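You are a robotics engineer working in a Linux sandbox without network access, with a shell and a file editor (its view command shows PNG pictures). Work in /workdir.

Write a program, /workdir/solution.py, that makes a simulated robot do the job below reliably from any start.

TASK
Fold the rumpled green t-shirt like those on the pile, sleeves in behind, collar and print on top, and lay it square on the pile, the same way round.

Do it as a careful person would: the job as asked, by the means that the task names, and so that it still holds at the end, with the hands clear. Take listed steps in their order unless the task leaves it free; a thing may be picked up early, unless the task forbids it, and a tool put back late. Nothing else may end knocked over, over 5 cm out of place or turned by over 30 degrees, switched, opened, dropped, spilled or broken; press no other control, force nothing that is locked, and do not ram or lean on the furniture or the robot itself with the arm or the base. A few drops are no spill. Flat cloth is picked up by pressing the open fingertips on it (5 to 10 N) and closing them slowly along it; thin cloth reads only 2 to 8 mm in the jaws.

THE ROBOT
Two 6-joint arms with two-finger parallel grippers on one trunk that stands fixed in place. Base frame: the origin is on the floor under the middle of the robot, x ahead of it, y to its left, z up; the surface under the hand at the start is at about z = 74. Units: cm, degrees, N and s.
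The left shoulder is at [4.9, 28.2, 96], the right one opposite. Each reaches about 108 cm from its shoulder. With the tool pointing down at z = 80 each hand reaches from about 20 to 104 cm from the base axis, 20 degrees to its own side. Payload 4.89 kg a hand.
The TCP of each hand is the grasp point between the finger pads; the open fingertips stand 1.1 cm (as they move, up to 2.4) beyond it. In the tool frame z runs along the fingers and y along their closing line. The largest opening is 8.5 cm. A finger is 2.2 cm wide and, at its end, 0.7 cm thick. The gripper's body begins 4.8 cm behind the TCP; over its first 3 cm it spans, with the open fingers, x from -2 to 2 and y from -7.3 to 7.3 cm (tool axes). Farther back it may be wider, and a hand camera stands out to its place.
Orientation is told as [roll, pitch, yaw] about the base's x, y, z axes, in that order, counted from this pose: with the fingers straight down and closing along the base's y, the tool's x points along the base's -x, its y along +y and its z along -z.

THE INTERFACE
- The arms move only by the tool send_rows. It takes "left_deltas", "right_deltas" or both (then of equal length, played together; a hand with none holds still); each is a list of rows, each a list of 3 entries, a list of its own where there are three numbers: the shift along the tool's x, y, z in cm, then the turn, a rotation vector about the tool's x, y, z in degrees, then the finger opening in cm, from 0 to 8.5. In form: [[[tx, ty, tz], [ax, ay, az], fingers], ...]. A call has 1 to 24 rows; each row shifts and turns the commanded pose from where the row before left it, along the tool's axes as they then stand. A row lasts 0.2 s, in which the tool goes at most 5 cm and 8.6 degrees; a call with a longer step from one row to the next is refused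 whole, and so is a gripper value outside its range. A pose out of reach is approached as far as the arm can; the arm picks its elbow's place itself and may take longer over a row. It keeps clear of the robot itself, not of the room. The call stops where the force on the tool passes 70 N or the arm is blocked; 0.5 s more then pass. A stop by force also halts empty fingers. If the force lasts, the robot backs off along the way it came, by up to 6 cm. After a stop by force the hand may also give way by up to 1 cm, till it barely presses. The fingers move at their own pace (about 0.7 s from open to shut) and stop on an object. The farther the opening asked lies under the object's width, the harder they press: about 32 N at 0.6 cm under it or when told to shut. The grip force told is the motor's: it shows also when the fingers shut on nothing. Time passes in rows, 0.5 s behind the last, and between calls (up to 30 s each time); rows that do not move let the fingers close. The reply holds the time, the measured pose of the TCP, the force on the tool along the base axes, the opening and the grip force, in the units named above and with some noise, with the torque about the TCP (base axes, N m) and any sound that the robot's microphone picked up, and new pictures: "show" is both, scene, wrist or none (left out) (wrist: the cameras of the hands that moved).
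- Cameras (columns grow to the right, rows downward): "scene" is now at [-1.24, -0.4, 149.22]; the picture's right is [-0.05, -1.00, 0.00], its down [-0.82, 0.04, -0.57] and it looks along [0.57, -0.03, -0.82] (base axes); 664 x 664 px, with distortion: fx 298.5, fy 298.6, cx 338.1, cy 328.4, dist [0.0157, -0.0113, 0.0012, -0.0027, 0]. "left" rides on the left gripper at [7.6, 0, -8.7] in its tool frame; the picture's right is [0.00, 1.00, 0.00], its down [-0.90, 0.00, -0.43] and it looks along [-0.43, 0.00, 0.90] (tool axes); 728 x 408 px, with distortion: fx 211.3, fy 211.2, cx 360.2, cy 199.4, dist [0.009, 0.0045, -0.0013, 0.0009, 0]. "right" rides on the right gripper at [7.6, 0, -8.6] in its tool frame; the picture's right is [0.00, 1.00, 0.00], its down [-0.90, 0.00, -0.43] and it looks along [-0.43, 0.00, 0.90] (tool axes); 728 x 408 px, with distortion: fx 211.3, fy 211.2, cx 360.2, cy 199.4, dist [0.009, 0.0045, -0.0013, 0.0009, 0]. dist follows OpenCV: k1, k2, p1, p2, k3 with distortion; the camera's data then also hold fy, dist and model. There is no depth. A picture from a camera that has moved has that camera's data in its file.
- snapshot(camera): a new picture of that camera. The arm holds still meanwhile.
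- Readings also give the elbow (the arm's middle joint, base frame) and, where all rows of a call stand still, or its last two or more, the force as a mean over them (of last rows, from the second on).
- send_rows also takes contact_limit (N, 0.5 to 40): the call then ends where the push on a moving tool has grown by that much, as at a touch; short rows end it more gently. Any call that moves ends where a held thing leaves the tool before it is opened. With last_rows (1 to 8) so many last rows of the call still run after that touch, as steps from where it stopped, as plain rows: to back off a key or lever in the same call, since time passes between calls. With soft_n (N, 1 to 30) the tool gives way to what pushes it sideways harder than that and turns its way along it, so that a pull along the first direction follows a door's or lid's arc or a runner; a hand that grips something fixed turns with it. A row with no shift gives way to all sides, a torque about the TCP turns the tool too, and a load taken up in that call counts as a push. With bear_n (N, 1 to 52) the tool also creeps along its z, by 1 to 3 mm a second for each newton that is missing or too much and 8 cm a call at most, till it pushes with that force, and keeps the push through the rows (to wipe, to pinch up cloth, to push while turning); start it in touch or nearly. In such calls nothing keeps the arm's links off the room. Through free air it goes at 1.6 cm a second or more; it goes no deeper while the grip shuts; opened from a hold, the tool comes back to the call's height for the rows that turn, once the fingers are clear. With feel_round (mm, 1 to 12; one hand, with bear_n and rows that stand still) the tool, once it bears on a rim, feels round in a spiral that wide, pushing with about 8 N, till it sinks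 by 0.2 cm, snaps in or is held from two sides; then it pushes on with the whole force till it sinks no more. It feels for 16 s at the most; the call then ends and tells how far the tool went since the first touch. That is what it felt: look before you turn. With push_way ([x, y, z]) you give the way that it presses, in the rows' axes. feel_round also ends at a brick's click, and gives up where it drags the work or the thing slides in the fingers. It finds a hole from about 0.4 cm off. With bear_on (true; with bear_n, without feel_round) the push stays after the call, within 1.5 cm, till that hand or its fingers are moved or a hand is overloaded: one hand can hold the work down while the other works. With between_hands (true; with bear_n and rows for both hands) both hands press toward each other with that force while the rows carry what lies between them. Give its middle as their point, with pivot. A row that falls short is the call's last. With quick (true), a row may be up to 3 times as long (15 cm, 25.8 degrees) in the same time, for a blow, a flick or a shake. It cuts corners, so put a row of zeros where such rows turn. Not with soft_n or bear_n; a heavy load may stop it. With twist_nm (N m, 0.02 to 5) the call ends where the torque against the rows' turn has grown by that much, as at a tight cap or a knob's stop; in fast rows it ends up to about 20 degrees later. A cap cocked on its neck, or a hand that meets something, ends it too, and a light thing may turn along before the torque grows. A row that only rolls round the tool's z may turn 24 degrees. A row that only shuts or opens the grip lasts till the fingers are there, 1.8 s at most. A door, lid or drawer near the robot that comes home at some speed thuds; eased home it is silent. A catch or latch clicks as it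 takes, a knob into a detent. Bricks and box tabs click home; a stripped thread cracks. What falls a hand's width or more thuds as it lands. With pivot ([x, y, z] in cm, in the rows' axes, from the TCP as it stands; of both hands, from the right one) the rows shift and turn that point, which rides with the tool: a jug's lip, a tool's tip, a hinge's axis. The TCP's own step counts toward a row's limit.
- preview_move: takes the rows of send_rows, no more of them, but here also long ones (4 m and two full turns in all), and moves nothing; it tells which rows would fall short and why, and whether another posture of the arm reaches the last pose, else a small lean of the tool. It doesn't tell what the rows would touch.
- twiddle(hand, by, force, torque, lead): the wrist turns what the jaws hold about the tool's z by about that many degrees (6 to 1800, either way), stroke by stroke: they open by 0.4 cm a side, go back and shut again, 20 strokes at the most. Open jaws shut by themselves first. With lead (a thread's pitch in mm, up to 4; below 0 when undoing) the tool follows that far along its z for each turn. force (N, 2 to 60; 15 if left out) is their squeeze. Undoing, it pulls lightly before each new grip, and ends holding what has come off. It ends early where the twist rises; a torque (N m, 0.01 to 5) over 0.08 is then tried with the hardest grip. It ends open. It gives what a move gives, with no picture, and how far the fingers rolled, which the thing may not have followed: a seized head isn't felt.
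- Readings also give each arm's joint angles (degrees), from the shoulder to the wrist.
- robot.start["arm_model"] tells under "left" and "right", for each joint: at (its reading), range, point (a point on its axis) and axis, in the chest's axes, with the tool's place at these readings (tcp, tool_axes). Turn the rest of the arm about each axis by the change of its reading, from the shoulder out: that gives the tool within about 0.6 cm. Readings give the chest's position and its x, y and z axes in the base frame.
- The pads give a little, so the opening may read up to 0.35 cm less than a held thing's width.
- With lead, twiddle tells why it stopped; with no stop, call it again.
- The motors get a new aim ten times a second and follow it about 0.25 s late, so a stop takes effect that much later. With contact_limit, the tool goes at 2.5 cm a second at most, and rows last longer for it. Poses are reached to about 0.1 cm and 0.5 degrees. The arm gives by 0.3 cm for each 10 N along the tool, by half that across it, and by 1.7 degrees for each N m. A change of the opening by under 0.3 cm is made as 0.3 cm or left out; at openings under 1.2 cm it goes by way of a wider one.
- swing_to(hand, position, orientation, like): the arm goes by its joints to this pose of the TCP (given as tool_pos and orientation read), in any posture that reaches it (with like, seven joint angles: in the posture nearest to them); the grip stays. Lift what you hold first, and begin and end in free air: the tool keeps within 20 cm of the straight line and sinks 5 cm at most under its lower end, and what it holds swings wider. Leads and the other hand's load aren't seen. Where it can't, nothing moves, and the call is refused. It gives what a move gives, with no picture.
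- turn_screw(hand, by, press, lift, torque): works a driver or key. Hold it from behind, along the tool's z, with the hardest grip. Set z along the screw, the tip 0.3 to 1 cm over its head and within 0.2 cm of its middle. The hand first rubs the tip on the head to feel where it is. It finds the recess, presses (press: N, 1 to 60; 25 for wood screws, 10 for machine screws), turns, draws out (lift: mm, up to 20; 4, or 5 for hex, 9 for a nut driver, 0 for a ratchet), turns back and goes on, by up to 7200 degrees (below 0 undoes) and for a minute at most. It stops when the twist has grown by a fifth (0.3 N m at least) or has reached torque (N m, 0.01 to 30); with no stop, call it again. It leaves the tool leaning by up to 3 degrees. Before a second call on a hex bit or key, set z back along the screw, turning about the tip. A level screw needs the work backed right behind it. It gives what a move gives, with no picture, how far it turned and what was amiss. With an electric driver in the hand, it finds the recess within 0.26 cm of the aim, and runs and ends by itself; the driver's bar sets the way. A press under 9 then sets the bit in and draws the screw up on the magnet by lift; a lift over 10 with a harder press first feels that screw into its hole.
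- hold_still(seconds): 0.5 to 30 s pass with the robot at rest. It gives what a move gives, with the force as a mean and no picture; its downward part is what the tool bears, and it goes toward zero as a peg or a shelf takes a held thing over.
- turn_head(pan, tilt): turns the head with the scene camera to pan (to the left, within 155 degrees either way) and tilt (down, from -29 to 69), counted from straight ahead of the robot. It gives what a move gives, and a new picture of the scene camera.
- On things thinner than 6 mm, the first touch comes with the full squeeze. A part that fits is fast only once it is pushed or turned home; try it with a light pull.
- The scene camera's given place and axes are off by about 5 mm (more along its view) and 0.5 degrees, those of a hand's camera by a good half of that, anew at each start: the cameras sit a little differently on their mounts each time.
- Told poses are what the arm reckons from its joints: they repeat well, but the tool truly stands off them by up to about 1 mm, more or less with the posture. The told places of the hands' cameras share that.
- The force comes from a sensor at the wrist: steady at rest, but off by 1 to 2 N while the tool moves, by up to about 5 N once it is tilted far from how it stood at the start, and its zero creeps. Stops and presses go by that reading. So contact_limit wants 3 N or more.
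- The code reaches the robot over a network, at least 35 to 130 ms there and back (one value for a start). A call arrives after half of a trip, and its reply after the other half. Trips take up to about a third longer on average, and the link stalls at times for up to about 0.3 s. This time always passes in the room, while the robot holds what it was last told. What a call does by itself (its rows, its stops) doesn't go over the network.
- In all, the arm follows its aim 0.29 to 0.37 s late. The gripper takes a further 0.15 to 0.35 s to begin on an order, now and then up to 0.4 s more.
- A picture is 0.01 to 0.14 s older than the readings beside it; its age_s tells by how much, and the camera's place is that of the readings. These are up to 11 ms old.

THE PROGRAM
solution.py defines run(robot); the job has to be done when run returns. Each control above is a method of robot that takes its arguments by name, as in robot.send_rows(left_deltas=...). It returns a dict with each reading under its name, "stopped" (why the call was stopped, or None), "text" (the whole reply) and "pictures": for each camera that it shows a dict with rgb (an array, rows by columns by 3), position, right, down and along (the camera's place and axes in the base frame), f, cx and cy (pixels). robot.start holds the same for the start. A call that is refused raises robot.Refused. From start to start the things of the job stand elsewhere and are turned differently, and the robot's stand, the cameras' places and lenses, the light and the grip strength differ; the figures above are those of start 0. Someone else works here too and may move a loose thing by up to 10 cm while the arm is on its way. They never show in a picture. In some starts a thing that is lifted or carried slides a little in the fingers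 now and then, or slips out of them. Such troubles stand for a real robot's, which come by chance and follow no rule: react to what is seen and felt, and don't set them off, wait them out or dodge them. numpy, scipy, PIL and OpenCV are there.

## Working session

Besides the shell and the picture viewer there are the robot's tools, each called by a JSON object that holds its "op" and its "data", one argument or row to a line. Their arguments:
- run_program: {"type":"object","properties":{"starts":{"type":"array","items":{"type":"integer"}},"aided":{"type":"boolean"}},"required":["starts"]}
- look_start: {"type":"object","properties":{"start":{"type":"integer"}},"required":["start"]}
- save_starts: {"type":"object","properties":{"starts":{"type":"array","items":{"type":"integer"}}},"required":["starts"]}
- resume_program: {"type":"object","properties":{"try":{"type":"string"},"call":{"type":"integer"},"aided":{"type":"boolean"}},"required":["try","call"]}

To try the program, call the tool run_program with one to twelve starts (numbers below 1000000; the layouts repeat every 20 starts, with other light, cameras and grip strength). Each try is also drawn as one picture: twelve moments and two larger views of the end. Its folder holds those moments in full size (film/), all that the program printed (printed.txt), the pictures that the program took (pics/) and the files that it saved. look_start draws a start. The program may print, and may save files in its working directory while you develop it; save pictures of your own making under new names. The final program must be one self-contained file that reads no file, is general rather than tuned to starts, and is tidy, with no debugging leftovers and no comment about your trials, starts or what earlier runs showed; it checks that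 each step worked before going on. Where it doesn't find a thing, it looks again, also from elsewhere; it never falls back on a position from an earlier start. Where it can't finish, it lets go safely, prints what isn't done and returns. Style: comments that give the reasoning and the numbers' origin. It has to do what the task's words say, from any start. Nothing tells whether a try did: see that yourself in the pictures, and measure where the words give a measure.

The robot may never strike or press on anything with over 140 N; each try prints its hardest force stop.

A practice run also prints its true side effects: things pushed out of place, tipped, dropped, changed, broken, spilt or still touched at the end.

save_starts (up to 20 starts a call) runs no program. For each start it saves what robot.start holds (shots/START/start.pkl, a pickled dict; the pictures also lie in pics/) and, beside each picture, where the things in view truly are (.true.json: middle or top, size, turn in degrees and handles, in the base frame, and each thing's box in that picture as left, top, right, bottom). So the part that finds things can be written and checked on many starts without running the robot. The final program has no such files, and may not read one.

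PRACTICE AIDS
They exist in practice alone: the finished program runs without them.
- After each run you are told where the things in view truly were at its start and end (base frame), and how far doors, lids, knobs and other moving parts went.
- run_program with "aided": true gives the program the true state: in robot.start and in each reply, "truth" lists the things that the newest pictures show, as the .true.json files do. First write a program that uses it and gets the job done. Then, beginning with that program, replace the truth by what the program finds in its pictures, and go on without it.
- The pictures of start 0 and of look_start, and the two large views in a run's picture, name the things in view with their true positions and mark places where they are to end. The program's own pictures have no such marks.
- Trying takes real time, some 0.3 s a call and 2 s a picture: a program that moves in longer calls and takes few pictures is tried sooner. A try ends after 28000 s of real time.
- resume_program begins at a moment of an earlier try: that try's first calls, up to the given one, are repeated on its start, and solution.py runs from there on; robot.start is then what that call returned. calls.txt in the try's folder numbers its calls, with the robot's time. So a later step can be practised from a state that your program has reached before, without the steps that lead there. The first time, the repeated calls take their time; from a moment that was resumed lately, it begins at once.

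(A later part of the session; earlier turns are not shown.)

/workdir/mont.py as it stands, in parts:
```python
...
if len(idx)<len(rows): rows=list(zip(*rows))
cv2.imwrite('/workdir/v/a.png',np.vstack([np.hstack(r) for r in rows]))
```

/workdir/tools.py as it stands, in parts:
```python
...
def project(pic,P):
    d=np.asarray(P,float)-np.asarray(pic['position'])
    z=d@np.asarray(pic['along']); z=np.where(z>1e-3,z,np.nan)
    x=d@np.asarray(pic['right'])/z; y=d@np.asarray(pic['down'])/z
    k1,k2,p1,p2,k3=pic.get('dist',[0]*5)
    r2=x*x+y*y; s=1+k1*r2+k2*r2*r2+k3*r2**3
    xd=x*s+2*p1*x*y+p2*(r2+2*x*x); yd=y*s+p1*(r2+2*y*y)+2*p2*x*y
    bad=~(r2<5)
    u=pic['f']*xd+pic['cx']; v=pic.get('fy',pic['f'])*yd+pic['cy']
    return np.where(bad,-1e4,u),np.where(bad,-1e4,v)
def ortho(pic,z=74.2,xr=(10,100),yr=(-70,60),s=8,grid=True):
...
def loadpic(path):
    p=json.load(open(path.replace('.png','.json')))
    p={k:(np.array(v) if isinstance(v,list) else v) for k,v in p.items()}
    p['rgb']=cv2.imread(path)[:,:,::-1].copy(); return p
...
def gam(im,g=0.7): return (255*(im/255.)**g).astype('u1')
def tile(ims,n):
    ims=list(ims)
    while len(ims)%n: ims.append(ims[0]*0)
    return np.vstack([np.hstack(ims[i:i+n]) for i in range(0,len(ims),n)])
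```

{"op": "run_program", "data": {
  "starts": [5,10,11,6,8,0,13,14,17,2,3,7],
  "aided": true
}}

```text
start 5: the program ran to its end; ended at 159 s after 53 calls; force stops 0; side effects: none; picture: runs/009_start5/film.png
truly, at the start (base frame, cm): green t-shirt middle [43.0, -4.2, 74.9], its own corners (two of the hem, then the upper outer ends) [[32.8, -10.7, 74.2], [22.8, 8.8, 74.3], [60.1, 17.7, 74.2], [37.1, -24.3, 74.1]], the middle of its top edge [61.7, -11.3, 74.2], 68% lying open; folded green t-shirt middle [43.4, -47.8, 77.1], turned -89.0 degrees; folded green t-shirt middle [44.2, -47.3, 75.0], turned -91.0 degrees
truly, at the end (base frame, cm): green t-shirt middle [45.9, -48.9, 79.1], its own corners (two of the hem, then the upper outer ends) [[59.3, -44.3, 75.5], [58.2, -56.5, 74.3], [47.1, -43.4, 79.4], [48.2, -49.8, 78.6]], the middle of its top edge [56.3, -50.2, 78.4], 27% lying open; folded green t-shirt middle [43.4, -47.8, 77.1], turned -89.0 degrees; folded green t-shirt middle [44.2, -47.3, 75.0], turned -91.0 degrees

start 10: the program ran to its end; ended at 28 s after 9 calls; force stops 0; side effects: none; picture: runs/009_start10/film.png
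truly, at the start (base frame, cm): green t-shirt middle [45.1, -6.5, 74.9], its own corners (two of the hem, then the upper outer ends) [[36.2, -14.7, 74.2], [22.9, 2.8, 74.3], [58.1, 18.0, 74.2], [42.7, -27.3, 74.1]], the middle of its top edge [64.7, -10.3, 74.2], 68% lying open; folded green t-shirt middle [43.4, -47.8, 77.1], turned -89.0 degrees; folded green t-shirt middle [44.2, -47.3, 75.0], turned -91.0 degrees; box of size stickers middle [86.4, 31.5, 75.7], turned -97.0 degrees; box of collar cards middle [86.4, -30.5, 76.5], turned -87.0 degrees; box of swing tags middle [86.4, 44.5, 76.2], turned -86.0 degrees
truly, at the end (base frame, cm): green t-shirt middle [47.4, 3.4, 74.8], its own corners (two of the hem, then the upper outer ends) [[23.2, -13.5, 74.4], [23.9, 20.2, 74.3], [62.6, 24.0, 74.6], [62.1, -15.9, 74.1]], the middle of its top edge [64.9, 5.4, 74.2], 83% lying open; box of size stickers middle [86.4, 31.5, 75.7], turned -97.0 degrees; box of collar cards middle [86.4, -30.5, 76.5], turned -87.0 degrees; box of swing tags middle [86.4, 44.5, 76.2], turned -86.0 degrees; folded green t-shirt middle [44.2, -47.3, 75.0], turned -91.0 degrees; folded green t-shirt middle [43.4, -47.8, 77.1], turned -89.0 degrees
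n.py", line 122, in send
    raise Trouble(reply["stopped"])
<run_path>.Trouble: stopped in row 1 (left hand): the arm was blocked (arm near the other arm); the commanded pose is now the measured one

start 11: the program ran to its end; ended at 105 s after 32 calls; force stops 0; side effects: none; picture: runs/009_start11/film.png
truly, at the start (base frame, cm): green t-shirt middle [66.0, -5.3, 74.9], its own corners (two of the hem, then the upper outer ends) [[59.2, -15.4, 74.2], [42.2, -1.5, 74.3], [72.9, 21.5, 74.2], [68.5, -26.1, 74.1]], the middle of its top edge [86.0, -4.4, 74.2], 69% lying open; folded green t-shirt middle [58.4, -47.8, 77.1], turned -89.0 degrees; folded green t-shirt middle [59.2, -47.3, 75.0], turned -91.0 degrees
truly, at the end (base frame, cm): green t-shirt middle [56.4, -10.3, 74.9], its own corners (two of the hem, then the upper outer ends) [[32.5, -10.2, 71.4], [33.3, -14.1, 72.3], [65.6, -5.6, 75.6], [68.6, -18.1, 74.1]], the middle of its top edge [77.7, -10.2, 74.2], 42% lying open; folded green t-shirt middle [58.4, -47.8, 77.1], turned -89.0 degrees; folded green t-shirt middle [59.2, -47.3, 75.0], turned -91.0 degrees
in_reach(hand, tip, rot)
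  File "solution.py", line 90, in within_reach
    raise Trouble(f"the {hand} hand cannot reach {np.round(tip)}")
<run_path>.Trouble: the left hand cannot reach [nan nan 78.]

start 6: the program ran to its end; ended at 161 s after 53 calls; force stops 0; side effects: none; picture: runs/009_start6/film.png
truly, at the start (base frame, cm): green t-shirt middle [60.8, -4.6, 74.9], its own corners (two of the hem, then the upper outer ends) [[54.2, -14.8, 74.2], [37.0, -1.2, 74.3], [67.3, 22.4, 74.2], [63.7, -25.4, 74.1]], the middle of its top edge [80.8, -3.3, 74.2], 69% lying open; folded green t-shirt middle [53.4, -47.8, 77.1], turned -89.0 degrees; folded green t-shirt middle [54.2, -47.3, 75.0], turned -91.0 degrees
truly, at the end (base frame, cm): green t-shirt middle [55.8, -47.1, 79.2], its own corners (two of the hem, then the upper outer ends) [[68.9, -41.0, 74.5], [65.1, -50.6, 78.3], [57.6, -43.2, 79.5], [59.9, -50.0, 78.6]], the middle of its top edge [65.2, -46.3, 78.9], 26% lying open; folded green t-shirt middle [53.4, -47.8, 77.1], turned -89.0 degrees; folded green t-shirt middle [54.2, -47.3, 75.0], turned -91.0 degrees

start 8: the program ran to its end; ended at 121 s after 34 calls; force stops 0; side effects: none; picture: runs/009_start8/film.png
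truly, at the start (base frame, cm): green t-shirt middle [57.8, -10.2, 74.9], its own corners (two of the hem, then the upper outer ends) [[48.9, -18.5, 74.2], [35.5, -1.1, 74.3], [70.6, 14.3, 74.2], [55.6, -31.1, 74.1]], the middle of its top edge [77.5, -13.9, 74.2], 68% lying open; folded green t-shirt middle [53.4, -47.8, 77.1], turned -89.0 degrees; folded green t-shirt middle [54.2, -47.3, 75.0], turned -91.0 degrees
truly, at the end (base frame, cm): green t-shirt middle [55.9, -48.1, 79.2], its own corners (two of the hem, then the upper outer ends) [[69.8, -43.0, 76.7], [69.4, -54.8, 74.2], [56.6, -41.7, 79.6], [60.0, -45.9, 78.7]], the middle of its top edge [65.8, -48.6, 79.1], 26% lying open; folded green t-shirt middle [53.4, -47.8, 77.1], turned -89.0 degrees; folded green t-shirt middle [54.2, -47.3, 75.0], turned -91.0 degrees

start 0: the program ran to its end; ended at 4 s after 2 calls; force stops 0; side effects: none; picture: runs/009_start0/film.png
truly, at the start (base frame, cm): green t-shirt middle [45.2, -1.3, 74.9], its own corners (two of the hem, then the upper outer ends) [[35.3, -8.3, 74.2], [24.3, 10.7, 74.3], [61.2, 21.4, 74.2], [40.1, -21.7, 74.1]], the middle of its top edge [64.1, -7.5, 74.2], 69% lying open; folded green t-shirt middle [43.4, -37.8, 77.1], turned -89.0 degrees; folded green t-shirt middle [44.2, -37.3, 75.0], turned -91.0 degrees; box of collar cards middle [86.4, -20.5, 76.5], turned -87.0 degrees
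truly, at the end (base frame, cm): green t-shirt middle [45.2, -1.3, 74.9], its own corners (two of the hem, then the upper outer ends) [[35.3, -8.3, 74.2], [24.3, 10.7, 74.3], [61.2, 21.4, 74.2], [40.1, -21.7, 74.1]], the middle of its top edge [64.1, -7.5, 74.2], 69% lying open; folded green t-shirt middle [43.4, -37.8, 77.1], turned -89.0 degrees
rvey((54, 14), (54, -18))
    ~~~~~~~~~~~^^^^^^^^^^^^^^^^^^^^^
  File "solution.py", line 345, in survey
    raise Trouble("the pile is not to be seen")
<run_path>.Trouble: the pile is not to be seen

start 13: the program ran to its end; ended at 4 s after 2 calls; force stops 0; side effects: none; picture: runs/009_start13/film.png
truly, at the start (base frame, cm): green t-shirt middle [54.1, 6.4, 74.9], its own corners (two of the hem, then the upper outer ends) [[45.0, -1.7, 74.2], [32.0, 16.0, 74.3], [67.3, 30.8, 74.2], [51.4, -14.4, 74.1]], the middle of its top edge [73.6, 2.4, 74.2], 68% lying open; box of collar cards middle [86.4, -20.5, 76.5], turned -87.0 degrees; folded green t-shirt middle [43.4, -37.8, 77.1], turned -89.0 degrees; folded green t-shirt middle [44.2, -37.3, 75.0], turned -91.0 degrees; box of shirt bags middle [86.4, -43.5, 76.0], turned -92.0 degrees; box of size stickers middle [86.4, 41.5, 75.7], turned -97.0 degrees
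truly, at the end (base frame, cm): green t-shirt middle [54.1, 6.4, 74.9], its own corners (two of the hem, then the upper outer ends) [[45.0, -1.7, 74.2], [32.0, 16.0, 74.3], [67.3, 30.8, 74.2], [51.4, -14.4, 74.1]], the middle of its top edge [73.6, 2.4, 74.2], 68% lying open; folded green t-shirt middle [43.4, -37.8, 77.1], turned -89.0 degrees
rvey((54, 14), (54, -18))
    ~~~~~~~~~~~^^^^^^^^^^^^^^^^^^^^^
  File "solution.py", line 345, in survey
    raise Trouble("the pile is not to be seen")
<run_path>.Trouble: the pile is not to be seen

start 14: the program ran to its end; ended at 155 s after 53 calls; force stops 0; side effects: none; picture: runs/009_start14/film.png
truly, at the start (base frame, cm): green t-shirt middle [53.0, -0.4, 74.9], its own corners (two of the hem, then the upper outer ends) [[46.5, -10.7, 74.2], [29.1, 2.6, 74.3], [59.0, 26.7, 74.2], [56.2, -21.1, 74.1]], the middle of its top edge [72.9, 1.1, 74.2], 69% lying open; folded green t-shirt middle [43.4, -42.8, 77.1], turned -89.0 degrees; folded green t-shirt middle [44.2, -42.3, 75.0], turned -91.0 degrees; box of size stickers middle [86.4, 36.5, 75.7], turned -97.0 degrees; box of swing tags middle [86.4, 49.5, 76.2], turned -86.0 degrees; box of collar cards middle [86.4, -25.5, 76.5], turned -87.0 degrees
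truly, at the end (base frame, cm): green t-shirt middle [43.9, -43.6, 79.4], its own corners (two of the hem, then the upper outer ends) [[56.2, -38.4, 78.4], [55.2, -47.3, 79.0], [50.2, -39.7, 79.5], [48.7, -45.7, 78.9]], the middle of its top edge [55.9, -44.3, 78.6], 27% lying open; folded green t-shirt middle [43.4, -42.8, 77.1], turned -89.0 degrees; folded green t-shirt middle [44.2, -42.3, 75.0], turned -91.0 degrees

start 17: the program ran to its end; ended at 168 s after 53 calls; force stops 0; side effects: none; picture: runs/009_start17/film.png
truly, at the start (base frame, cm): green t-shirt middle [61.6, 0.7, 74.9], its own corners (two of the hem, then the upper outer ends) [[53.1, -8.1, 74.2], [38.8, 8.6, 74.3], [73.0, 25.9, 74.2], [60.4, -20.3, 74.1]], the middle of its top edge [81.4, -1.9, 74.2], 68% lying open; folded green t-shirt middle [53.4, -42.8, 77.1], turned -89.0 degrees; folded green t-shirt middle [54.2, -42.3, 75.0], turned -91.0 degrees
truly, at the end (base frame, cm): green t-shirt middle [55.9, -44.0, 79.1], its own corners (two of the hem, then the upper outer ends) [[68.7, -39.8, 74.7], [69.4, -53.2, 75.0], [58.0, -40.4, 79.6], [59.7, -45.7, 78.6]], the middle of its top edge [66.0, -45.0, 78.6], 27% lying open; folded green t-shirt middle [53.4, -42.8, 77.1], turned -89.0 degrees; folded green t-shirt middle [54.2, -42.3, 75.0], turned -91.0 degrees

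start 2: the program ran to its end; ended at 4 s after 2 calls; force stops 0; side effects: none; picture: runs/009_start2/film.png
truly, at the start (base frame, cm): green t-shirt middle [55.3, -0.3, 74.9], its own corners (two of the hem, then the upper outer ends) [[45.6, -7.6, 74.2], [34.1, 11.1, 74.3], [70.6, 22.9, 74.2], [50.9, -20.8, 74.1]], the middle of its top edge [74.5, -6.0, 74.2], 68% lying open; folded green t-shirt middle [48.4, -42.8, 77.1], turned -89.0 degrees; folded green t-shirt middle [49.2, -42.3, 75.0], turned -91.0 degrees; box of size stickers middle [91.4, 36.5, 75.7], turned -97.0 degrees; box of swing tags middle [91.4, 49.5, 76.2], turned -86.0 degrees; box of collar cards middle [91.4, -25.5, 76.5], turned -87.0 degrees; box of shirt bags middle [91.4, -48.5, 76.0], turned -92.0 degrees
truly, at the end (base frame, cm): green t-shirt middle [55.3, -0.3, 74.9], its own corners (two of the hem, then the upper outer ends) [[45.6, -7.6, 74.2], [34.1, 11.1, 74.3], [70.6, 22.9, 74.2], [50.9, -20.8, 74.1]], the middle of its top edge [74.5, -6.0, 74.2], 68% lying open
rvey((54, 14), (54, -18))
    ~~~~~~~~~~~^^^^^^^^^^^^^^^^^^^^^
  File "solution.py", line 345, in survey
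    raise Trouble("the pile is not to be seen")
<run_path>.Trouble: the pile is not to be seen

start 3: the program ran to its end; ended at 147 s after 39 calls; force stops 0; side effects: none; picture: runs/009_start3/film.png
truly, at the start (base frame, cm): green t-shirt middle [56.3, 0.7, 74.9], its own corners (two of the hem, then the upper outer ends) [[47.2, -7.4, 74.2], [34.2, 10.4, 74.3], [69.6, 25.0, 74.2], [53.5, -20.1, 74.1]], the middle of its top edge [75.8, -3.4, 74.2], 68% lying open; folded green t-shirt middle [48.4, -42.8, 77.1], turned -89.0 degrees; folded green t-shirt middle [49.2, -42.3, 75.0], turned -91.0 degrees; box of shirt bags middle [91.4, -48.5, 76.0], turned -92.0 degrees; box of collar cards middle [91.4, -25.5, 76.5], turned -87.0 degrees
truly, at the end (base frame, cm): green t-shirt middle [51.0, -42.8, 79.2], its own corners (two of the hem, then the upper outer ends) [[64.3, -37.3, 75.6], [64.4, -49.9, 74.6], [52.7, -36.6, 79.5], [55.0, -41.3, 78.7]], the middle of its top edge [61.3, -43.4, 78.5], 26% lying open; folded green t-shirt middle [48.4, -42.8, 77.1], turned -89.0 degrees; folded green t-shirt middle [49.2, -42.3, 75.0], turned -91.0 degrees

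start 7: the program ran to its end; ended at 4 s after 2 calls; force stops 0; side effects: none; picture: runs/009_start7/film.png
truly, at the start (base frame, cm): green t-shirt middle [52.6, -0.1, 74.9], its own corners (two of the hem, then the upper outer ends) [[42.7, -7.2, 74.2], [31.7, 11.8, 74.3], [68.4, 22.7, 74.2], [47.7, -20.5, 74.1]], the middle of its top edge [71.6, -6.2, 74.2], 68% lying open; folded green t-shirt middle [48.4, -37.8, 77.1], turned -89.0 degrees; folded green t-shirt middle [49.2, -37.3, 75.0], turned -91.0 degrees; box of size stickers middle [91.4, 41.5, 75.7], turned -97.0 degrees; box of collar cards middle [91.4, -20.5, 76.5], turned -87.0 degrees; box of shirt bags middle [91.4, -43.5, 76.0], turned -92.0 degrees
truly, at the end (base frame, cm): green t-shirt middle [52.6, -0.1, 74.9], its own corners (two of the hem, then the upper outer ends) [[42.7, -7.2, 74.2], [31.7, 11.8, 74.3], [68.4, 22.7, 74.2], [47.7, -20.5, 74.1]], the middle of its top edge [71.6, -6.2, 74.2], 68% lying open; folded green t-shirt middle [48.4, -37.8, 77.1], turned -89.0 degrees
rvey((54, 14), (54, -18))
    ~~~~~~~~~~~^^^^^^^^^^^^^^^^^^^^^
  File "solution.py", line 345, in survey
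    raise Trouble("the pile is not to be seen")
<run_path>.Trouble: the pile is not to be seen
```

```bash
cd /workdir; for i in 5 6 8 14 17 3 10 11; do echo "== $i"; grep -v dab runs/009_start$i/log.txt | cut -c1-230 | grep -v '^  ' ; done | sed 's/ \+/ /g' | head -150
```

```text
== 5
layout 5 {}
[4s/10] look T own [[32.8, -10.7, 74.2], [22.8, 8.8, 74.3], [60.1, 17.7, 74.2], [37.1, -24.3, 74.1]] neck [61.7, -11.3, 74.2] top 80.2 open 0.68
[4s/10] sleeve left -15 0.21 [59.29199687 17.94564696]
[4s/10] sleeve right -48 0.24 [ 36.41657607 -24.90221232]
[7s/16] changed 5.76
[18s/103] pinch l [61.1, 6.2, 0.3] w0.31/11.3 F7.8 r [47.8, -21.1, 0.2] w0.27/9.3 F7.1
[22s/154] hang l [20.1, 20.9, 46.8] w0.31/10.0 F0.0 r [20.1, -12.8, 46.7] w0.24/8.4 F-0.2
[28s/217] laid l [70.7, 21.0, 0.9] w0.31/10.8 F0.1 r [71.2, -13.1, 1.3] w0.24/8.9 F0.7
[33s/242] look T own [[29.5, -11.6, 74.9], [29.5, 21.4, 75.3], [66.0, 27.8, 74.1], [65.4, -16.9, 74.1]] neck [76.3, 4.6, 74.2] top 77.0 open 0.96
[33s/243] flat [29.8 4. ] 0.0 L 46.8 [-17. -17.2 -17.4 -17.4 -17.4 -17.6] [17.2 17.2 17.4 17.6 17.6 17.6]
[38s/249] changed 4.24
[51s/389] pinch l [64.8, 26.0, 0.3] w0.31/11.3 F7.6 r [32.8, 19.1, 0.3] w0.37/9.6 F7.4
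[54s/437] turned l [64.6, -2.8, 1.5] w0.31/10.5 F-0.7 r [32.7, 6.9, 1.4] w0.31/7.9 F-1.1
[61s/466] look T own [[29.5, -11.7, 74.9], [29.7, 4.6, 75.8], [65.1, -3.3, 75.1], [65.4, -16.9, 74.1]] neck [76.4, 4.4, 74.2] top 77.6 open 0.69
[61s/466] half [29.8 4.18888889] -1.3 [[-17.0, -17.4, -17.5, -17.4, -17.2, -22.7, -22.4, -12.2], [8.1, 8.2, 8.3, 8.3, 8.2, 8.3, 8.3, 7.4]]
[64s/472] changed 5.36
[79s/619] pinch l [68.9, 8.7, 0.4] w0.68/11.3 F6.6 r [34.0, 9.4, 0.4] w0.37/25.5 F8.8
[82s/656] turned l [68.2, -21.5, 1.9] w0.65/10.1 F0.1 r [33.2, -21.9, 2.1] w0.37/26.0 F-0.2
[89s/686] look T own [[29.6, -12.6, 75.0], [28.7, -18.7, 74.2], [64.8, -9.7, 75.3], [65.0, -17.1, 74.1]] neck [75.7, -17.3, 74.2] top 76.8 open 0.49
[89s/687] strip [ 28.79227234 -15.29626768] -0.2 L 47.4 print [30.2 -1.3] [[19.2, 18.6, 17.8, 17.4, 17.2, 17.0, 16.8, 17.2]]
[117s/895] look T own [[29.8, -12.7, 75.0], [28.6, -18.7, 74.2], [64.5, -10.0, 74.6], [65.0, -17.1, 74.1]] neck [75.6, -17.3, 74.2] top 76.4 open 0.5
[117s/896] strip [ 28.98073324 -15.37228092] -0.4 L 47.2 print [30. -1.] [[19.2, 18.8, 18.6, 18.4, 18.2, 18.0, 17.6, 18.0]]
[117s/896] pile [ 35.27151885 -49.28351481] 2.1 19.8 [ 44.62585654 -48.97201118]
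[117s/896] aside {'left': 12, 'right': 5}
[120s/901] changed 5.76
[134s/1102] pinch l [55.5, -9.2, 0.7] w0.68/11.9 F8.4 r [55.4, -22.1, 0.5] w0.82/14.0 F7.4
[140s/1190] over l [57.0, -42.0, 29.0] w0.65/10.6 F-1.5 r [57.3, -55.0, 29.1] w0.68/11.8 F-1.4
[144s/1253] down l [38.0, -42.7, 6.0] w0.65/9.8 F2.3 r [38.3, -55.8, 6.0] w0.68/10.8 F1.5
[149s/1301] look T own [[59.3, -44.3, 75.5], [58.2, -56.5, 74.3], [47.1, -43.4, 79.4], [48.2, -49.8, 78.6]] neck [56.3, -50.2, 78.4] top 81.7 open 0.27
[159s/1318] look T own [[59.3, -44.3, 75.5], [58.2, -56.5, 74.3], [47.1, -43.4, 79.4], [48.2, -49.8, 78.6]] neck [56.3, -50.2, 78.4] top 81.7 open 0.27
== 6
layout 6 {'end': 1}
[4s/10] look T own [[54.2, -14.8, 74.2], [37.0, -1.2, 74.3], [67.3, 22.4, 74.2], [63.7, -25.4, 74.1]] neck [80.8, -3.3, 74.2] top 80.2 open 0.69
[4s/11] sleeve left 10 0.27 [66.37092122 23.56390719]
[4s/11] sleeve right -24 0.25 [ 62.67864713 -24.97549471]
[7s/17] changed 4.44
[18s/120] pinch l [73.0, 13.6, 0.3] w0.36/29.4 F6.0 r [71.4, -16.9, 0.2] w0.32/13.6 F7.9
[22s/215] hang l [20.1, 20.9, 46.8] w0.32/29.4 F0.0 r [20.0, -12.5, 46.6] w0.32/14.1 F-0.7
[27s/309] laid l [71.0, 21.0, 1.3] w0.32/29.0 F0.7 r [70.8, -13.1, 0.8] w0.32/13.3 F1.9
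[32s/342] look T own [[29.5, -14.6, 74.3], [29.1, 20.4, 75.3], [64.6, 24.3, 74.1], [64.2, -18.2, 74.1]] neck [76.7, 3.3, 74.2] top 77.0 open 0.95
[32s/342] flat [30.04381233 3.56522455] 1.2 L 47.3 [-17.4 -17.5 -17.6 -17.5 -17.4 -17.4] [17.4 17.5 17.4 17.5 17.5 17.4]
[36s/348] changed 4.48
[62s/580] pinch l [65.9, 23.9, 0.4] w0.2/42.5 F6.1 r [32.9, 19.1, 0.2] w0.2/42.8 F8.3
[65s/612] turned l [66.4, 0.1, 1.5] w0.2/42.4 F3.3 r [33.0, 6.2, 1.5] w0.2/42.6 F-0.1
[71s/645] look T own [[29.5, -14.6, 74.2], [29.5, 4.7, 74.9], [65.4, 2.4, 76.9], [64.2, -18.2, 74.1]] neck [76.7, 3.3, 74.2] top 76.9 open 0.71
[71s/645] half [30.04859238 3.34215561] 1.4 [[-17.2, -17.4, -17.3, -17.3, -17.2, -23.2, -21.1, -12.4], [9.0, 9.1, 8.9, 9.0, 8.8, 8.7, 8.5, 8.6]]
[75s/651] changed 4.84
[86s/750] pinch l [69.0, 10.0, 0.4] w0.32/43.5 F7.7 r [33.9, 9.6, 0.4] w0.36/43.0 F7.3
[89s/785] turned l [69.5, -20.8, 1.9] w0.32/42.9 F0.8 r [34.8, -23.3, 2.3] w0.36/42.1 F-0.4
[96s/815] look T own [[29.4, -16.8, 74.1], [30.0, -21.0, 74.1], [65.3, -8.3, 74.5], [64.1, -18.3, 74.1]] neck [76.3, -12.4, 74.2] top 77.0 open 0.48
[96s/815] strip [ 28.68266025 -16.51195663] 5.2 L 49.1 print [31.1 0.2] [[18.5, 18.1, 17.9, 17.5, 17.5, 17.1, 17.1, 17.3]]
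[122s/1036] look T own [[29.6, -16.6, 74.1], [29.8, -21.0, 74.1], [65.2, -8.3, 74.5], [64.0, -18.2, 74.1]] neck [76.4, -12.1, 74.2] top 76.7 open 0.48
[122s/1036] strip [ 28.88422396 -16.54032859] 5.2 L 48.9 print [30.7 0.3] [[18.7, 18.5, 18.3, 17.9, 17.5, 17.7, 17.5, 17.7]]
[122s/1036] pile [ 44.78743917 -47.70660392] 2.0 20.1 [ 54.36964048 -47.38467684]
[122s/1036] aside {'left': 20, 'right': 5}
[126s/1042] changed 4.44
[135s/1175] pinch l [56.1, -8.1, 0.7] w0.52/42.7 F9.1 r [57.2, -20.1, 0.5] w0.56/42.5 F6.7
[141s/1253] over l [66.7, -40.8, 29.1] w0.48/42.4 F-2.2 r [67.2, -53.1, 29.3] w0.56/43.0 F-0.9
[145s/1338] down l [47.5, -41.3, 5.9] w0.48/42.8 F-0.4 r [48.0, -53.7, 5.8] w0.52/42.5 F0.6
[150s/1382] look T own [[68.9, -41.0, 74.5], [65.1, -50.6, 78.3], [57.6, -43.2, 79.5], [59.9, -50.0, 78.6]] neck [65.2, -46.3, 78.9] top 82.4 open 0.26
[161s/1397] look T own [[68.9, -41.0, 74.5], [65.1, -50.6, 78.3], [57.6, -43.2, 79.5], [59.9, -50.0, 78.6]] neck [65.2, -46.3, 78.9] top 82.4 open 0.26
== 8
layout 8 {'press': 0, 'pat': 0}
[4s/11] look T own [[48.9, -18.5, 74.2], [35.5, -1.1, 74.3], [70.6, 14.3, 74.2], [55.6, -31.1, 74.1]] neck [77.5, -13.9, 74.2] top 80.3 open 0.68
[4s/11] sleeve left -6 0.25 [70.14847152 15.30084896]
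[4s/11] sleeve right -38 0.27 [ 54.60829933 -31.30595599]
[7s/17] changed 4.64
[18s/127] pinch l [73.7, 4.0, 0.3] w0.33/14.9 F7.5 r [65.1, -25.5, 0.2] w0.33/23.7 F6.9
[23s/184] hang l [19.8, 21.0, 46.4] w0.33/14.1 F-0.2 r [20.2, -13.0, 46.9] w0.33/22.9 F-0.8
[28s/244] laid l [70.6, 20.9, 0.7] w0.33/14.5 F-0.4 r [71.1, -13.4, 1.2] w0.33/22.9 F-0.5
[33s/273] look T own [[30.0, -14.4, 75.1], [29.3, 20.0, 75.4], [67.5, 27.4, 74.2], [70.0, -16.6, 74.2]] neck [77.0, 4.0, 74.2] top 77.3 open 0.95
[33s/274] flat [29.45287204 2.70923465] 1.4 L 48.1 [-17.4 -17.7 -17.6 -17.6 -17.5 -17.4] [17.3 17.6 17.7 17.6 17.5 17.6]
[37s/280] changed 4.44
[54s/437] pinch l [66.3, 25.7, 0.4] w0.33/37.1 F7.9 r [32.1, 18.2, 0.3] w0.24/36.9 F8.4
[58s/472] turned l [67.0, -3.3, 1.6] w0.29/36.9 F-0.1 r [32.3, 5.4, 1.5] w0.24/36.4 F-0.8
[64s/504] look T own [[30.1, -14.4, 75.1], [29.7, 3.5, 75.6], [67.2, -3.5, 76.5], [70.0, -16.6, 74.2]] neck [77.0, 3.9, 74.2] top 76.6 open 0.68
[64s/504] half [29.46011624 2.40317778] 1.3 [[-17.3, -17.4, -17.3, -17.3, -17.2, -21.7, -21.5, -15.2], [8.4, 8.2, 8.1, 8.2, 8.2, 8.1, 8.0, 7.8]]
[68s/510] changed 4.84
[83s/634] pinch l [68.5, 8.4, 0.5] w0.48/36.8 F7.9 r [33.5, 7.8, 0.4] w0.4/37.1 F6.4
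[86s/676] turned l [69.1, -21.3, 1.9] w0.44/36.9 F0.5 r [34.0, -23.5, 2.0] w0.4/37.1 F-0.8
[92s/707] look T own [[30.1, -15.1, 74.2], [29.9, -20.6, 74.2], [67.0, -8.9, 74.9], [70.0, -16.7, 74.1]] neck [77.1, -16.5, 74.2] top 76.5 open 0.49
[92s/708] strip [ 29.47991076 -16.93165794] 1.8 L 48.7 print [30.8 -1.1] [[19.4, 19.2, 18.8, 18.6, 18.0, 17.2, 16.6, 16.8]]
[92s/708] pile [ 44.72657411 -48.54209787] 1.6 20.3 [ 54.46585956 -48.25776836]
[92s/708] aside {'left': 24, 'right': 5}
[95s/712] changed 5.2
[105s/803] pinch l [56.8, -10.1, 0.8] w0.59/37.1 F9.1 r [57.2, -22.4, 0.5] w0.73/20.5 F6.8
[111s/880] over l [66.8, -41.6, 29.2] w0.59/36.6 F1.0 r [67.1, -54.2, 29.2] w0.64/17.4 F-1.2
[115s/936] down l [47.5, -42.3, 6.0] w0.59/36.3 F3.6 r [48.0, -54.8, 5.9] w0.64/16.5 F1.2
[121s/990] look T own [[69.8, -43.0, 76.7], [69.4, -54.8, 74.2], [56.6, -41.7, 79.6], [60.0, -45.9, 78.7]] neck [65.8, -48.6, 79.1] top 82.7 open 0.26
== 14
layout 14 {'scoop': 0.5, 'roll_scoop': 0.5}
[4s/11] look T own [[46.5, -10.7, 74.2], [29.1, 2.6, 74.3], [59.0, 26.7, 74.2], [56.2, -21.1, 74.1]] neck [72.9, 1.1, 74.2] top 80.2 open 0.69
[4s/12] sleeve left 11 0.22 [57.58530255 27.05887289]
[4s/12] sleeve right -23 0.30 [ 55.26836271 -21.81879201]
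[7s/18] changed 3.84
[19s/137] pinch l [64.4, 17.2, 0.2] w0.35/8.1 F8.4 r [63.9, -13.6, 0.2] w0.35/24.8 F8.4
[23s/243] hang l [20.2, 20.9, 46.8] w0.32/7.2 F-1.0 r [19.8, -12.9, 46.5] w0.32/25.1 F-0.5
[28s/346] laid l [70.6, 21.2, 0.8] w0.32/7.6 F-0.3 r [71.2, -13.2, 1.4] w0.27/24.8 F-0.3
[34s/380] look T own [[29.5, -13.6, 74.2], [29.4, 21.7, 75.1], [69.0, 28.6, 74.1], [67.9, -17.2, 74.2]] neck [76.5, 4.3, 74.2] top 77.4 open 0.97
[34s/381] flat [29.2 4.2] 0.0 L 48.0 [-17.8 -17.6 -17.6 -17.4 -17.6 -17.6] [17.4 17.6 17.6 17.6 17.6 17.6]
[38s/387] changed 3.72
[52s/512] pinch l [66.8, 26.8, 0.2] w0.32/25.0 F6.9 r [32.3, 19.8, 0.2] w0.27/7.6 F7.8
[55s/547] turned l [66.8, -2.9, 1.4] w0.32/24.5 F0.6 r [32.2, 6.8, 1.5] w0.27/7.2 F2.9
[62s/578] look T own [[29.3, -13.3, 74.2], [29.9, 4.7, 75.5], [67.4, -4.4, 75.9], [67.9, -17.2, 74.3]] neck [76.5, 4.0, 74.2] top 77.4 open 0.7
[62s/578] half [29.2 4.1] 0.0 [[-17.5, -17.3, -17.1, -17.3, -17.5, -22.7, -22.9, -16.9], [8.7, 8.5, 8.3, 8.1, 7.9, 8.1, 8.1, 7.9]]
[66s/585] changed 4.8
[74s/659] pinch l [68.2, 10.0, 0.4] w0.43/25.4 F8.7 r [33.3, 10.7, 0.4] w0.35/25.2 F7.7
[77s/699] turned l [68.1, -20.3, 1.9] w0.41/24.2 F0.1 r [33.2, -22.2, 2.0] w0.32/24.5 F1.4
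[83s/729] look T own [[29.1, -13.9, 74.2], [29.2, -18.9, 74.2], [67.1, -7.3, 75.2], [67.8, -17.4, 74.1]] neck [75.9, -15.0, 74.2] top 76.8 open 0.48
[83s/729] strip [ 28.41544996 -15.08939137] 2.3 L 48.4 print [30.7 -0.4] [[19.2, 18.8, 18.2, 17.8, 17.2, 16.8, 16.4, 16.2]]
[111s/959] look T own [[29.0, -13.8, 74.2], [29.2, -18.9, 74.2], [67.0, -7.2, 74.5], [67.7, -17.4, 74.1]] neck [76.0, -14.8, 74.2] top 76.6 open 0.48
[111s/959] strip [ 28.37959849 -15.29816165] 2.3 L 48.4 print [30.8 -0.2] [[19.6, 19.2, 18.6, 18.2, 17.6, 17.4, 17.6, 17.4]]
[111s/959] pile [ 32.00019439 -43.56666343] 1.0 22.9 [ 44.16661806 -43.39239817]
[111s/959] aside {'left': 12, 'right': 5}
[114s/965] changed 5.32
[128s/1193] pinch l [52.6, -8.2, 0.6] w0.89/12.0 F7.8 r [53.2, -20.5, 0.5] w0.73/25.0 F7.3
[134s/1279] over l [56.8, -36.9, 29.2] w0.81/9.7 F-1.1 r [57.0, -49.4, 29.1] w0.68/24.7 F-0.2
[138s/1369] down l [34.8, -37.1, 5.9] w0.81/10.3 F1.0 r [35.0, -49.6, 6.0] w0.68/24.6 F1.0
[144s/1417] look T own [[56.2, -38.4, 78.4], [55.2, -47.3, 79.0], [50.2, -39.7, 79.5], [48.7, -45.7, 78.9]] neck [55.9, -44.3, 78.6] top 81.5 open 0.27
[155s/1433] look T own [[56.2, -38.4, 78.4], [55.2, -47.3, 79.0], [50.2, -39.7, 79.5], [48.7, -45.7, 78.9]] neck [55.9, -44.3, 78.6] top 81.5 open 0.27
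== 17
layout 17 {'out': 25, 'end': 1}
[4s/11] look T own [[53.1, -8.1, 74.2], [38.8, 8.6, 74.3], [73.0, 25.9, 74.2], [60.4, -20.3, 74.1]] neck [81.4, -1.9, 74.2] top 80.2 open 0.68
[4s/12] sleeve left -2 0.21 [72.00498253 26.9215909 ]
[4s/12] sleeve right -34 0.26 [ 59.60770797 -20.78051498]
[8s/18] changed 5.8
[20s/160] pinch l [76.4, 15.8, 0.3] w0.37/8.1 F7.6 r [69.7, -14.4, 0.2] w0.37/35.1 F8.3
[24s/264] hang l [20.1, 20.7, 46.7] w0.32/8.4 F-0.3 r [20.1, -12.8, 46.8] w0.32/34.9 F-1.0
[30s/373] laid l [70.8, 21.0, 0.9] w0.32/7.6 F-0.4 r [71.1, -13.3, 1.3] w0.32/34.5 F-0.8
[36s/402] look T own [[29.4, -13.7, 75.0], [29.4, 21.4, 75.3], [64.9, 25.6, 74.1], [64.4, -18.5, 74.1]] neck [76.8, 3.9, 74.2] top 76.9 open 0.95
[36s/402] flat [29.6145506 4.05982588] -0.4 L 47.0 [-18. -18. -17.8 -17.8 -17.9 -17.9] [17.8 18. 18. 18. 17.9 17.7]
[39s/408] changed 10.12
[58s/561] pinch l [64.4, 24.7, 0.3] w0.23/34.7 F7.2 r [32.9, 19.6, 0.3] w0.21/34.7 F7.9
[61s/594] turned l [64.0, -1.7, 1.4] w0.23/34.8 F-0.8 r [32.8, 6.4, 1.4] w0.21/35.3 F0.1
[67s/626] look T own [[29.4, -13.8, 74.9], [29.8, 4.8, 75.6], [64.2, -0.9, 75.3], [64.4, -18.5, 74.1]] neck [76.8, 3.8, 74.2] top 77.6 open 0.71
[67s/626] half [29.60914427 3.29753335] -0.0 [[-17.3, -17.3, -17.3, -17.3, -17.3, -20.9, -21.9, -14.3], [9.5, 9.7, 9.7, 9.7, 9.7, 9.7, 9.5, 8.9]]
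[71s/632] changed 6.36
[88s/784] pinch l [68.7, 10.1, 0.5] w0.37/24.6 F7.1 r [33.6, 10.2, 0.4] w0.37/35.0 F7.1
[92s/821] turned l [68.7, -23.0, 1.9] w0.37/24.8 F0.3 r [33.6, -24.3, 2.2] w0.32/34.6 F-0.8
[98s/849] look T own [[29.4, -14.3, 74.2], [29.2, -21.6, 74.4], [65.5, -12.0, 74.5], [64.4, -18.5, 74.1]] neck [76.3, -16.5, 74.2] top 77.3 open 0.51
[98s/850] strip [ 28.99122444 -15.6477248 ] 0.4 L 47.7 print [30.3 0. ] [[19.6, 19.4, 19.2, 19.0, 18.6, 18.0, 18.4, 17.4]]
[126s/1113] look T own [[29.3, -14.3, 74.1], [29.1, -21.5, 74.0], [65.4, -11.9, 74.5], [64.4, -18.5, 74.1]] neck [76.5, -16.2, 74.2] top 76.8 open 0.52
[126s/1114] strip [ 28.97462402 -15.71177403] 0.8 L 47.7 print [30.2 -0. ] [[19.6, 19.6, 19.4, 19.2, 18.6, 18.2, 18.4, 17.0]]
[126s/1114] pile [ 44.71847831 -43.77031828] 2.1 20.2 [ 54.34393739 -43.41998171]
[126s/1114] aside {'left': 12, 'right': 5}
[129s/1119] changed 5.72
[140s/1267] pinch l [55.5, -8.8, 0.6] w0.6/20.0 F8.2 r [55.8, -22.1, 0.6] w0.64/18.7 F7.5
[146s/1395] over l [66.5, -36.3, 28.9] w0.53/34.9 F-0.6 r [67.1, -49.7, 29.0] w0.53/35.3 F-0.2
[150s/1448] down l [47.5, -37.1, 5.9] w0.53/34.8 F1.5 r [47.9, -50.4, 6.0] w0.53/35.0 F1.8
```

```bash
cd /workdir && ls runs/009_start5/pics | tr '\n' ' '; echo; ls runs/009_start0/pics; cat runs/009_start10/log.txt runs/009_start11/log.txt | cut -c1-200 | grep -v '^  '
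```

```text
000_left.json 000_left.png 000_right.json 000_right.png 000_scene.json 000_scene.png 001_scene.json 001_scene.png 002_left.json 002_left.png 002_right.json 002_right.png 002_scene.json 002_scene.png 003_left.json 003_left.png 003_right.json 003_right.png 008_scene.json 008_scene.png 009_left.json 009_left.png 009_right.json 009_right.png 009_scene.json 009_scene.png 012_left.json 012_left.png 012_right.json 012_right.png 012_scene.json 012_scene.png 013_left.json 013_left.png 013_right.json 013_right.png 018_left.json 018_left.png 018_right.json 018_right.png 022_left.json 022_left.png 022_right.json 022_right.png 022_scene.json 022_scene.png 023_left.json 023_left.png 023_right.json 023_right.png 028_left.json 028_left.png 028_right.json 028_right.png 032_left.json 032_left.png 032_right.json 032_right.png 032_scene.json 032_scene.png 049_left.json 049_left.png 049_right.json 049_right.png 049_scene.json 049_scene.png 050_left.json 050_left.png 050_right.json 050_right.png 054_scene.json 054_scene.png 055_left.json 055_left.png 055_right.json 055_right.png 055_scene.json 055_scene.png 059_left.json 059_left.png 059_right.json 059_right.png 059_scene.json 059_scene.png 066_left.json 066_left.png 066_right.json 066_right.png 066_scene.json 066_scene.png 
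000_left.json
000_left.png
000_right.json
000_right.png
000_scene.json
000_scene.png
001_scene.json
001_scene.png
002_left.json
002_left.png
002_right.json
002_right.png
002_scene.json
002_scene.png
layout 10 {'reach': 12.5, 'out': 25}
[4s/10] look T own [[36.2, -14.7, 74.2], [22.9, 2.8, 74.3], [58.1, 18.0, 74.2], [42.7, -27.3, 74.1]] neck [64.7, -10.3, 74.2] top 80.2 open 0.68
[4s/10] sleeve left -6 0.21 [56.94899867 18.50430737]
[4s/10] sleeve right -39 0.20 [ 41.33403802 -27.0991834 ]
[7s/16] changed 4.4
[18s/126] pinch l [61.0, 6.6, 0.3] w0.29/11.8 F7.3 r [52.5, -21.3, 0.3] w0.35/6.8 F7.2
[22s/176] hang l [20.2, 20.7, 46.6] w0.24/10.6 F-0.2 r [20.2, -12.3, 46.8] w0.35/5.8 F-0.5
[26s/220] laid l [59.5, 20.4, 10.3] w0.24/11.0 F-1.3 r [60.1, -12.4, 9.6] w0.35/5.7 F-0.5
bot).do()
<run_path>.Trouble: stopped in row 1 (left hand): the arm was blocked (arm near the other arm); the commanded pose is now the measured one

layout 11 {'scoop': 0, 'roll_scoop': 0}
[4s/12] look T own [[59.2, -15.4, 74.2], [42.2, -1.5, 74.3], [72.9, 21.5, 74.2], [68.5, -26.1, 74.1]] neck [86.0, -4.4, 74.2] top 80.2 open 0.69
[4s/12] sleeve left 9 0.19 [71.54782096 22.04249588]
[4s/12] sleeve right -25 0.24 [ 67.17436926 -26.13005899]
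[7s/18] changed 4.32
[17s/114] pinch l [78.0, 12.0, 0.3] w0.35/8.4 F7.8 r [76.1, -18.3, 0.2] w0.35/7.6 F5.7
[22s/170] hang l [20.0, 20.9, 46.6] w0.32/8.3 F0.2 r [20.1, -13.1, 46.8] w0.35/6.9 F-1.5
[27s/230] laid l [70.7, 20.9, 0.8] w0.32/7.9 F1.0 r [70.7, -13.0, 0.9] w0.35/6.8 F-1.5
[33s/257] look T own [[32.4, -12.7, 69.5], [32.6, 20.6, 69.3], [67.3, 24.9, 74.1], [68.1, -18.6, 74.1]] neck [76.8, 4.0, 74.2] top 77.2 open 0.87
[33s/258] flat [34.78894049  3.94992627] 0.4 L 42.4 [-17.2 -17.2 -17.2 -17.2 -17.1 -19.9] [17.2 17.2 17.2 17.2 16.9 17.1]
[33s/258] sleeve left 4 0.93 [66.16068481 28.12869542]
[33s/258] sleeve right -2 0.58 [ 66.8483587  -19.90879443]
[36s/264] changed 4.44
[47s/375] pinch l [71.5, 17.4, 0.3] w0.35/30.0 F8.4 r [72.0, -9.1, 0.2] w0.35/11.9 F8.3
[51s/426] hang l [20.0, 20.6, 46.6] w0.35/29.7 F-0.1 r [19.9, -12.6, 46.4] w0.32/11.0 F-1.2
[56s/486] laid l [70.9, 21.5, 1.1] w0.35/29.6 F0.6 r [70.6, -13.1, 1.0] w0.32/11.5 F-1.7
[62s/517] look T own [[32.4, -10.7, 72.3], [32.4, 19.6, 71.1], [64.3, 25.8, 74.1], [69.2, -17.3, 74.2]] neck [76.3, 8.9, 74.2] top 76.4 open 0.84
[62s/517] flat [33.65805278  4.91455279] 3.1 L 43.6 [-16.3 -16.3 -16.3 -16.3 -16.3 -15.9] [16.4 16.4 16.4 16.2 16.1 16.3]
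[65s/523] changed 5.12
[77s/623] pinch l [61.4, 27.7, 0.3] w0.35/11.3 F8.9 r [35.9, 20.2, 0.2] w0.32/29.7 F7.0
[80s/658] turned l [62.7, 1.3, 1.2] w0.32/11.1 F0.1 r [36.5, 8.4, 1.5] w0.32/29.7 F0.8
[86s/692] look T own [[32.8, -10.3, 71.3], [32.6, 10.1, 75.4], [64.9, 3.3, 75.3], [69.2, -17.3, 74.1]] neck [76.7, 8.6, 74.3] top 78.0 open 0.62
[86s/692] half [33.5770367   6.39246336] 2.6 [[-17.3, -17.2, -17.5, -17.3, -22.2, -25.1, -16.7, 5.4], [6.7, 6.5, 6.8, 6.9, 6.8, 6.8, 6.9, 6.0]]
[90s/698] changed 2.52
[96s/750] pinch l [72.3, 13.8, 0.5] w0.49/30.1 F7.2 r [37.3, 12.1, 0.4] w0.35/29.2 F7.5
[99s/786] turned l [73.6, -15.1, 1.9] w0.45/29.9 F-0.2 r [38.6, -17.8, 2.1] w0.35/29.8 F0.6
[105s/813] look T own [[32.5, -10.2, 71.4], [33.3, -14.1, 72.3], [65.6, -5.6, 75.6], [68.6, -18.1, 74.1]] neck [77.7, -10.2, 74.2] top 76.8 open 0.42
[105s/814] strip [ 45.98318623 -47.65251131] 1.1 L 24.6 print [ 7.7 -0.6] [[19.6, 21.2, 21.8, 21.6, nan, nan, nan, nan]]
 spots.items()}, 0, 2)
<run_path>.Trouble: the left hand cannot reach [nan nan 78.]
```

View /workdir/runs/009_start14/film.png

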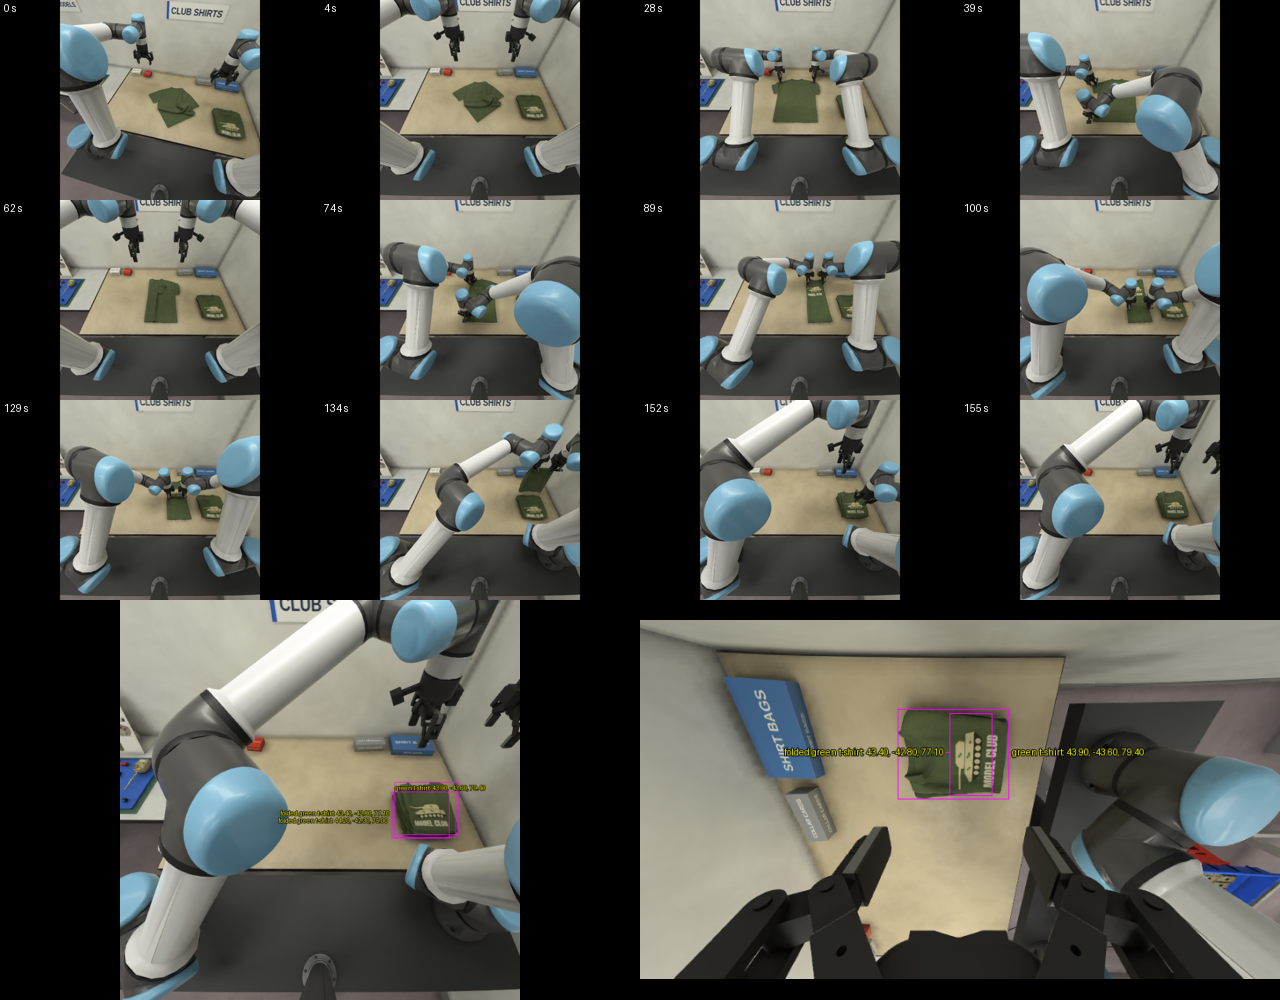

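```bash
cd /workdir && cat > wm.py <<'E'
import sys,glob,re,cv2,numpy as np
from tools import *
# usage: wm.py run starts looks cam z xr yr scale : ortho views of the n-th "look" (pictures with all three cameras and open fingers high up)
def looks(d):
    out=[]
    for f in sorted(glob.glob(d+'/pics/*_left.png')):
        n=f[:-9]
        if n.endswith('000'): continue
        try: a=json.load(open(n+'_left.json')); b=json.load(open(n+'_right.json')); json.load(open(n+'_scene.json'))
        except Exception: continue
        if a['position'][2]>120 and b['position'][2]>120: out.append(n)
    return out
def rd(run,s): return glob.glob(f'/workdir/runs/{run}_start{s}')[0]
def L(n): return {k:loadpic(n+'_'+k+'.png') for k in('left','right','scene')}
if __name__=='__main__':
    run=sys.argv[1]; starts=eval(sys.argv[2]+','); idx=eval(sys.argv[3]+','); cams=sys.argv[4].split(','); z=float(sys.argv[5]); xr=eval(sys.argv[6]); yr=eval(sys.argv[7]); sc=float(sys.argv[8]); cols=int(sys.argv[9])
    ims=[]
    for i in idx:
      for cam in cams:
        for s in starts:
            ls=looks(rd(run,s))
            try:
                im=gam(ortho(loadpic(ls[i]+f'_{cam}.png'),z=z,xr=xr,yr=yr,s=sc),.6); cv2.putText(im,f'{s}:{ls[i][-3:]}{cam[0]}',(25,30),0,.6,(0,0,255),2)
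            except IndexError: im=np.zeros((int((xr[1]-xr[0])*sc),int((yr[1]-yr[0])*sc),3),'u1')
            ims.append(im)
    cv2.imwrite('/workdir/v/a.png',tile(ims,cols))
E
python wm.py 009 5,6,8,14,17,3 1,2,3 right 74.4 24,84 -32,34 4 6
```

```text
(no output)
```

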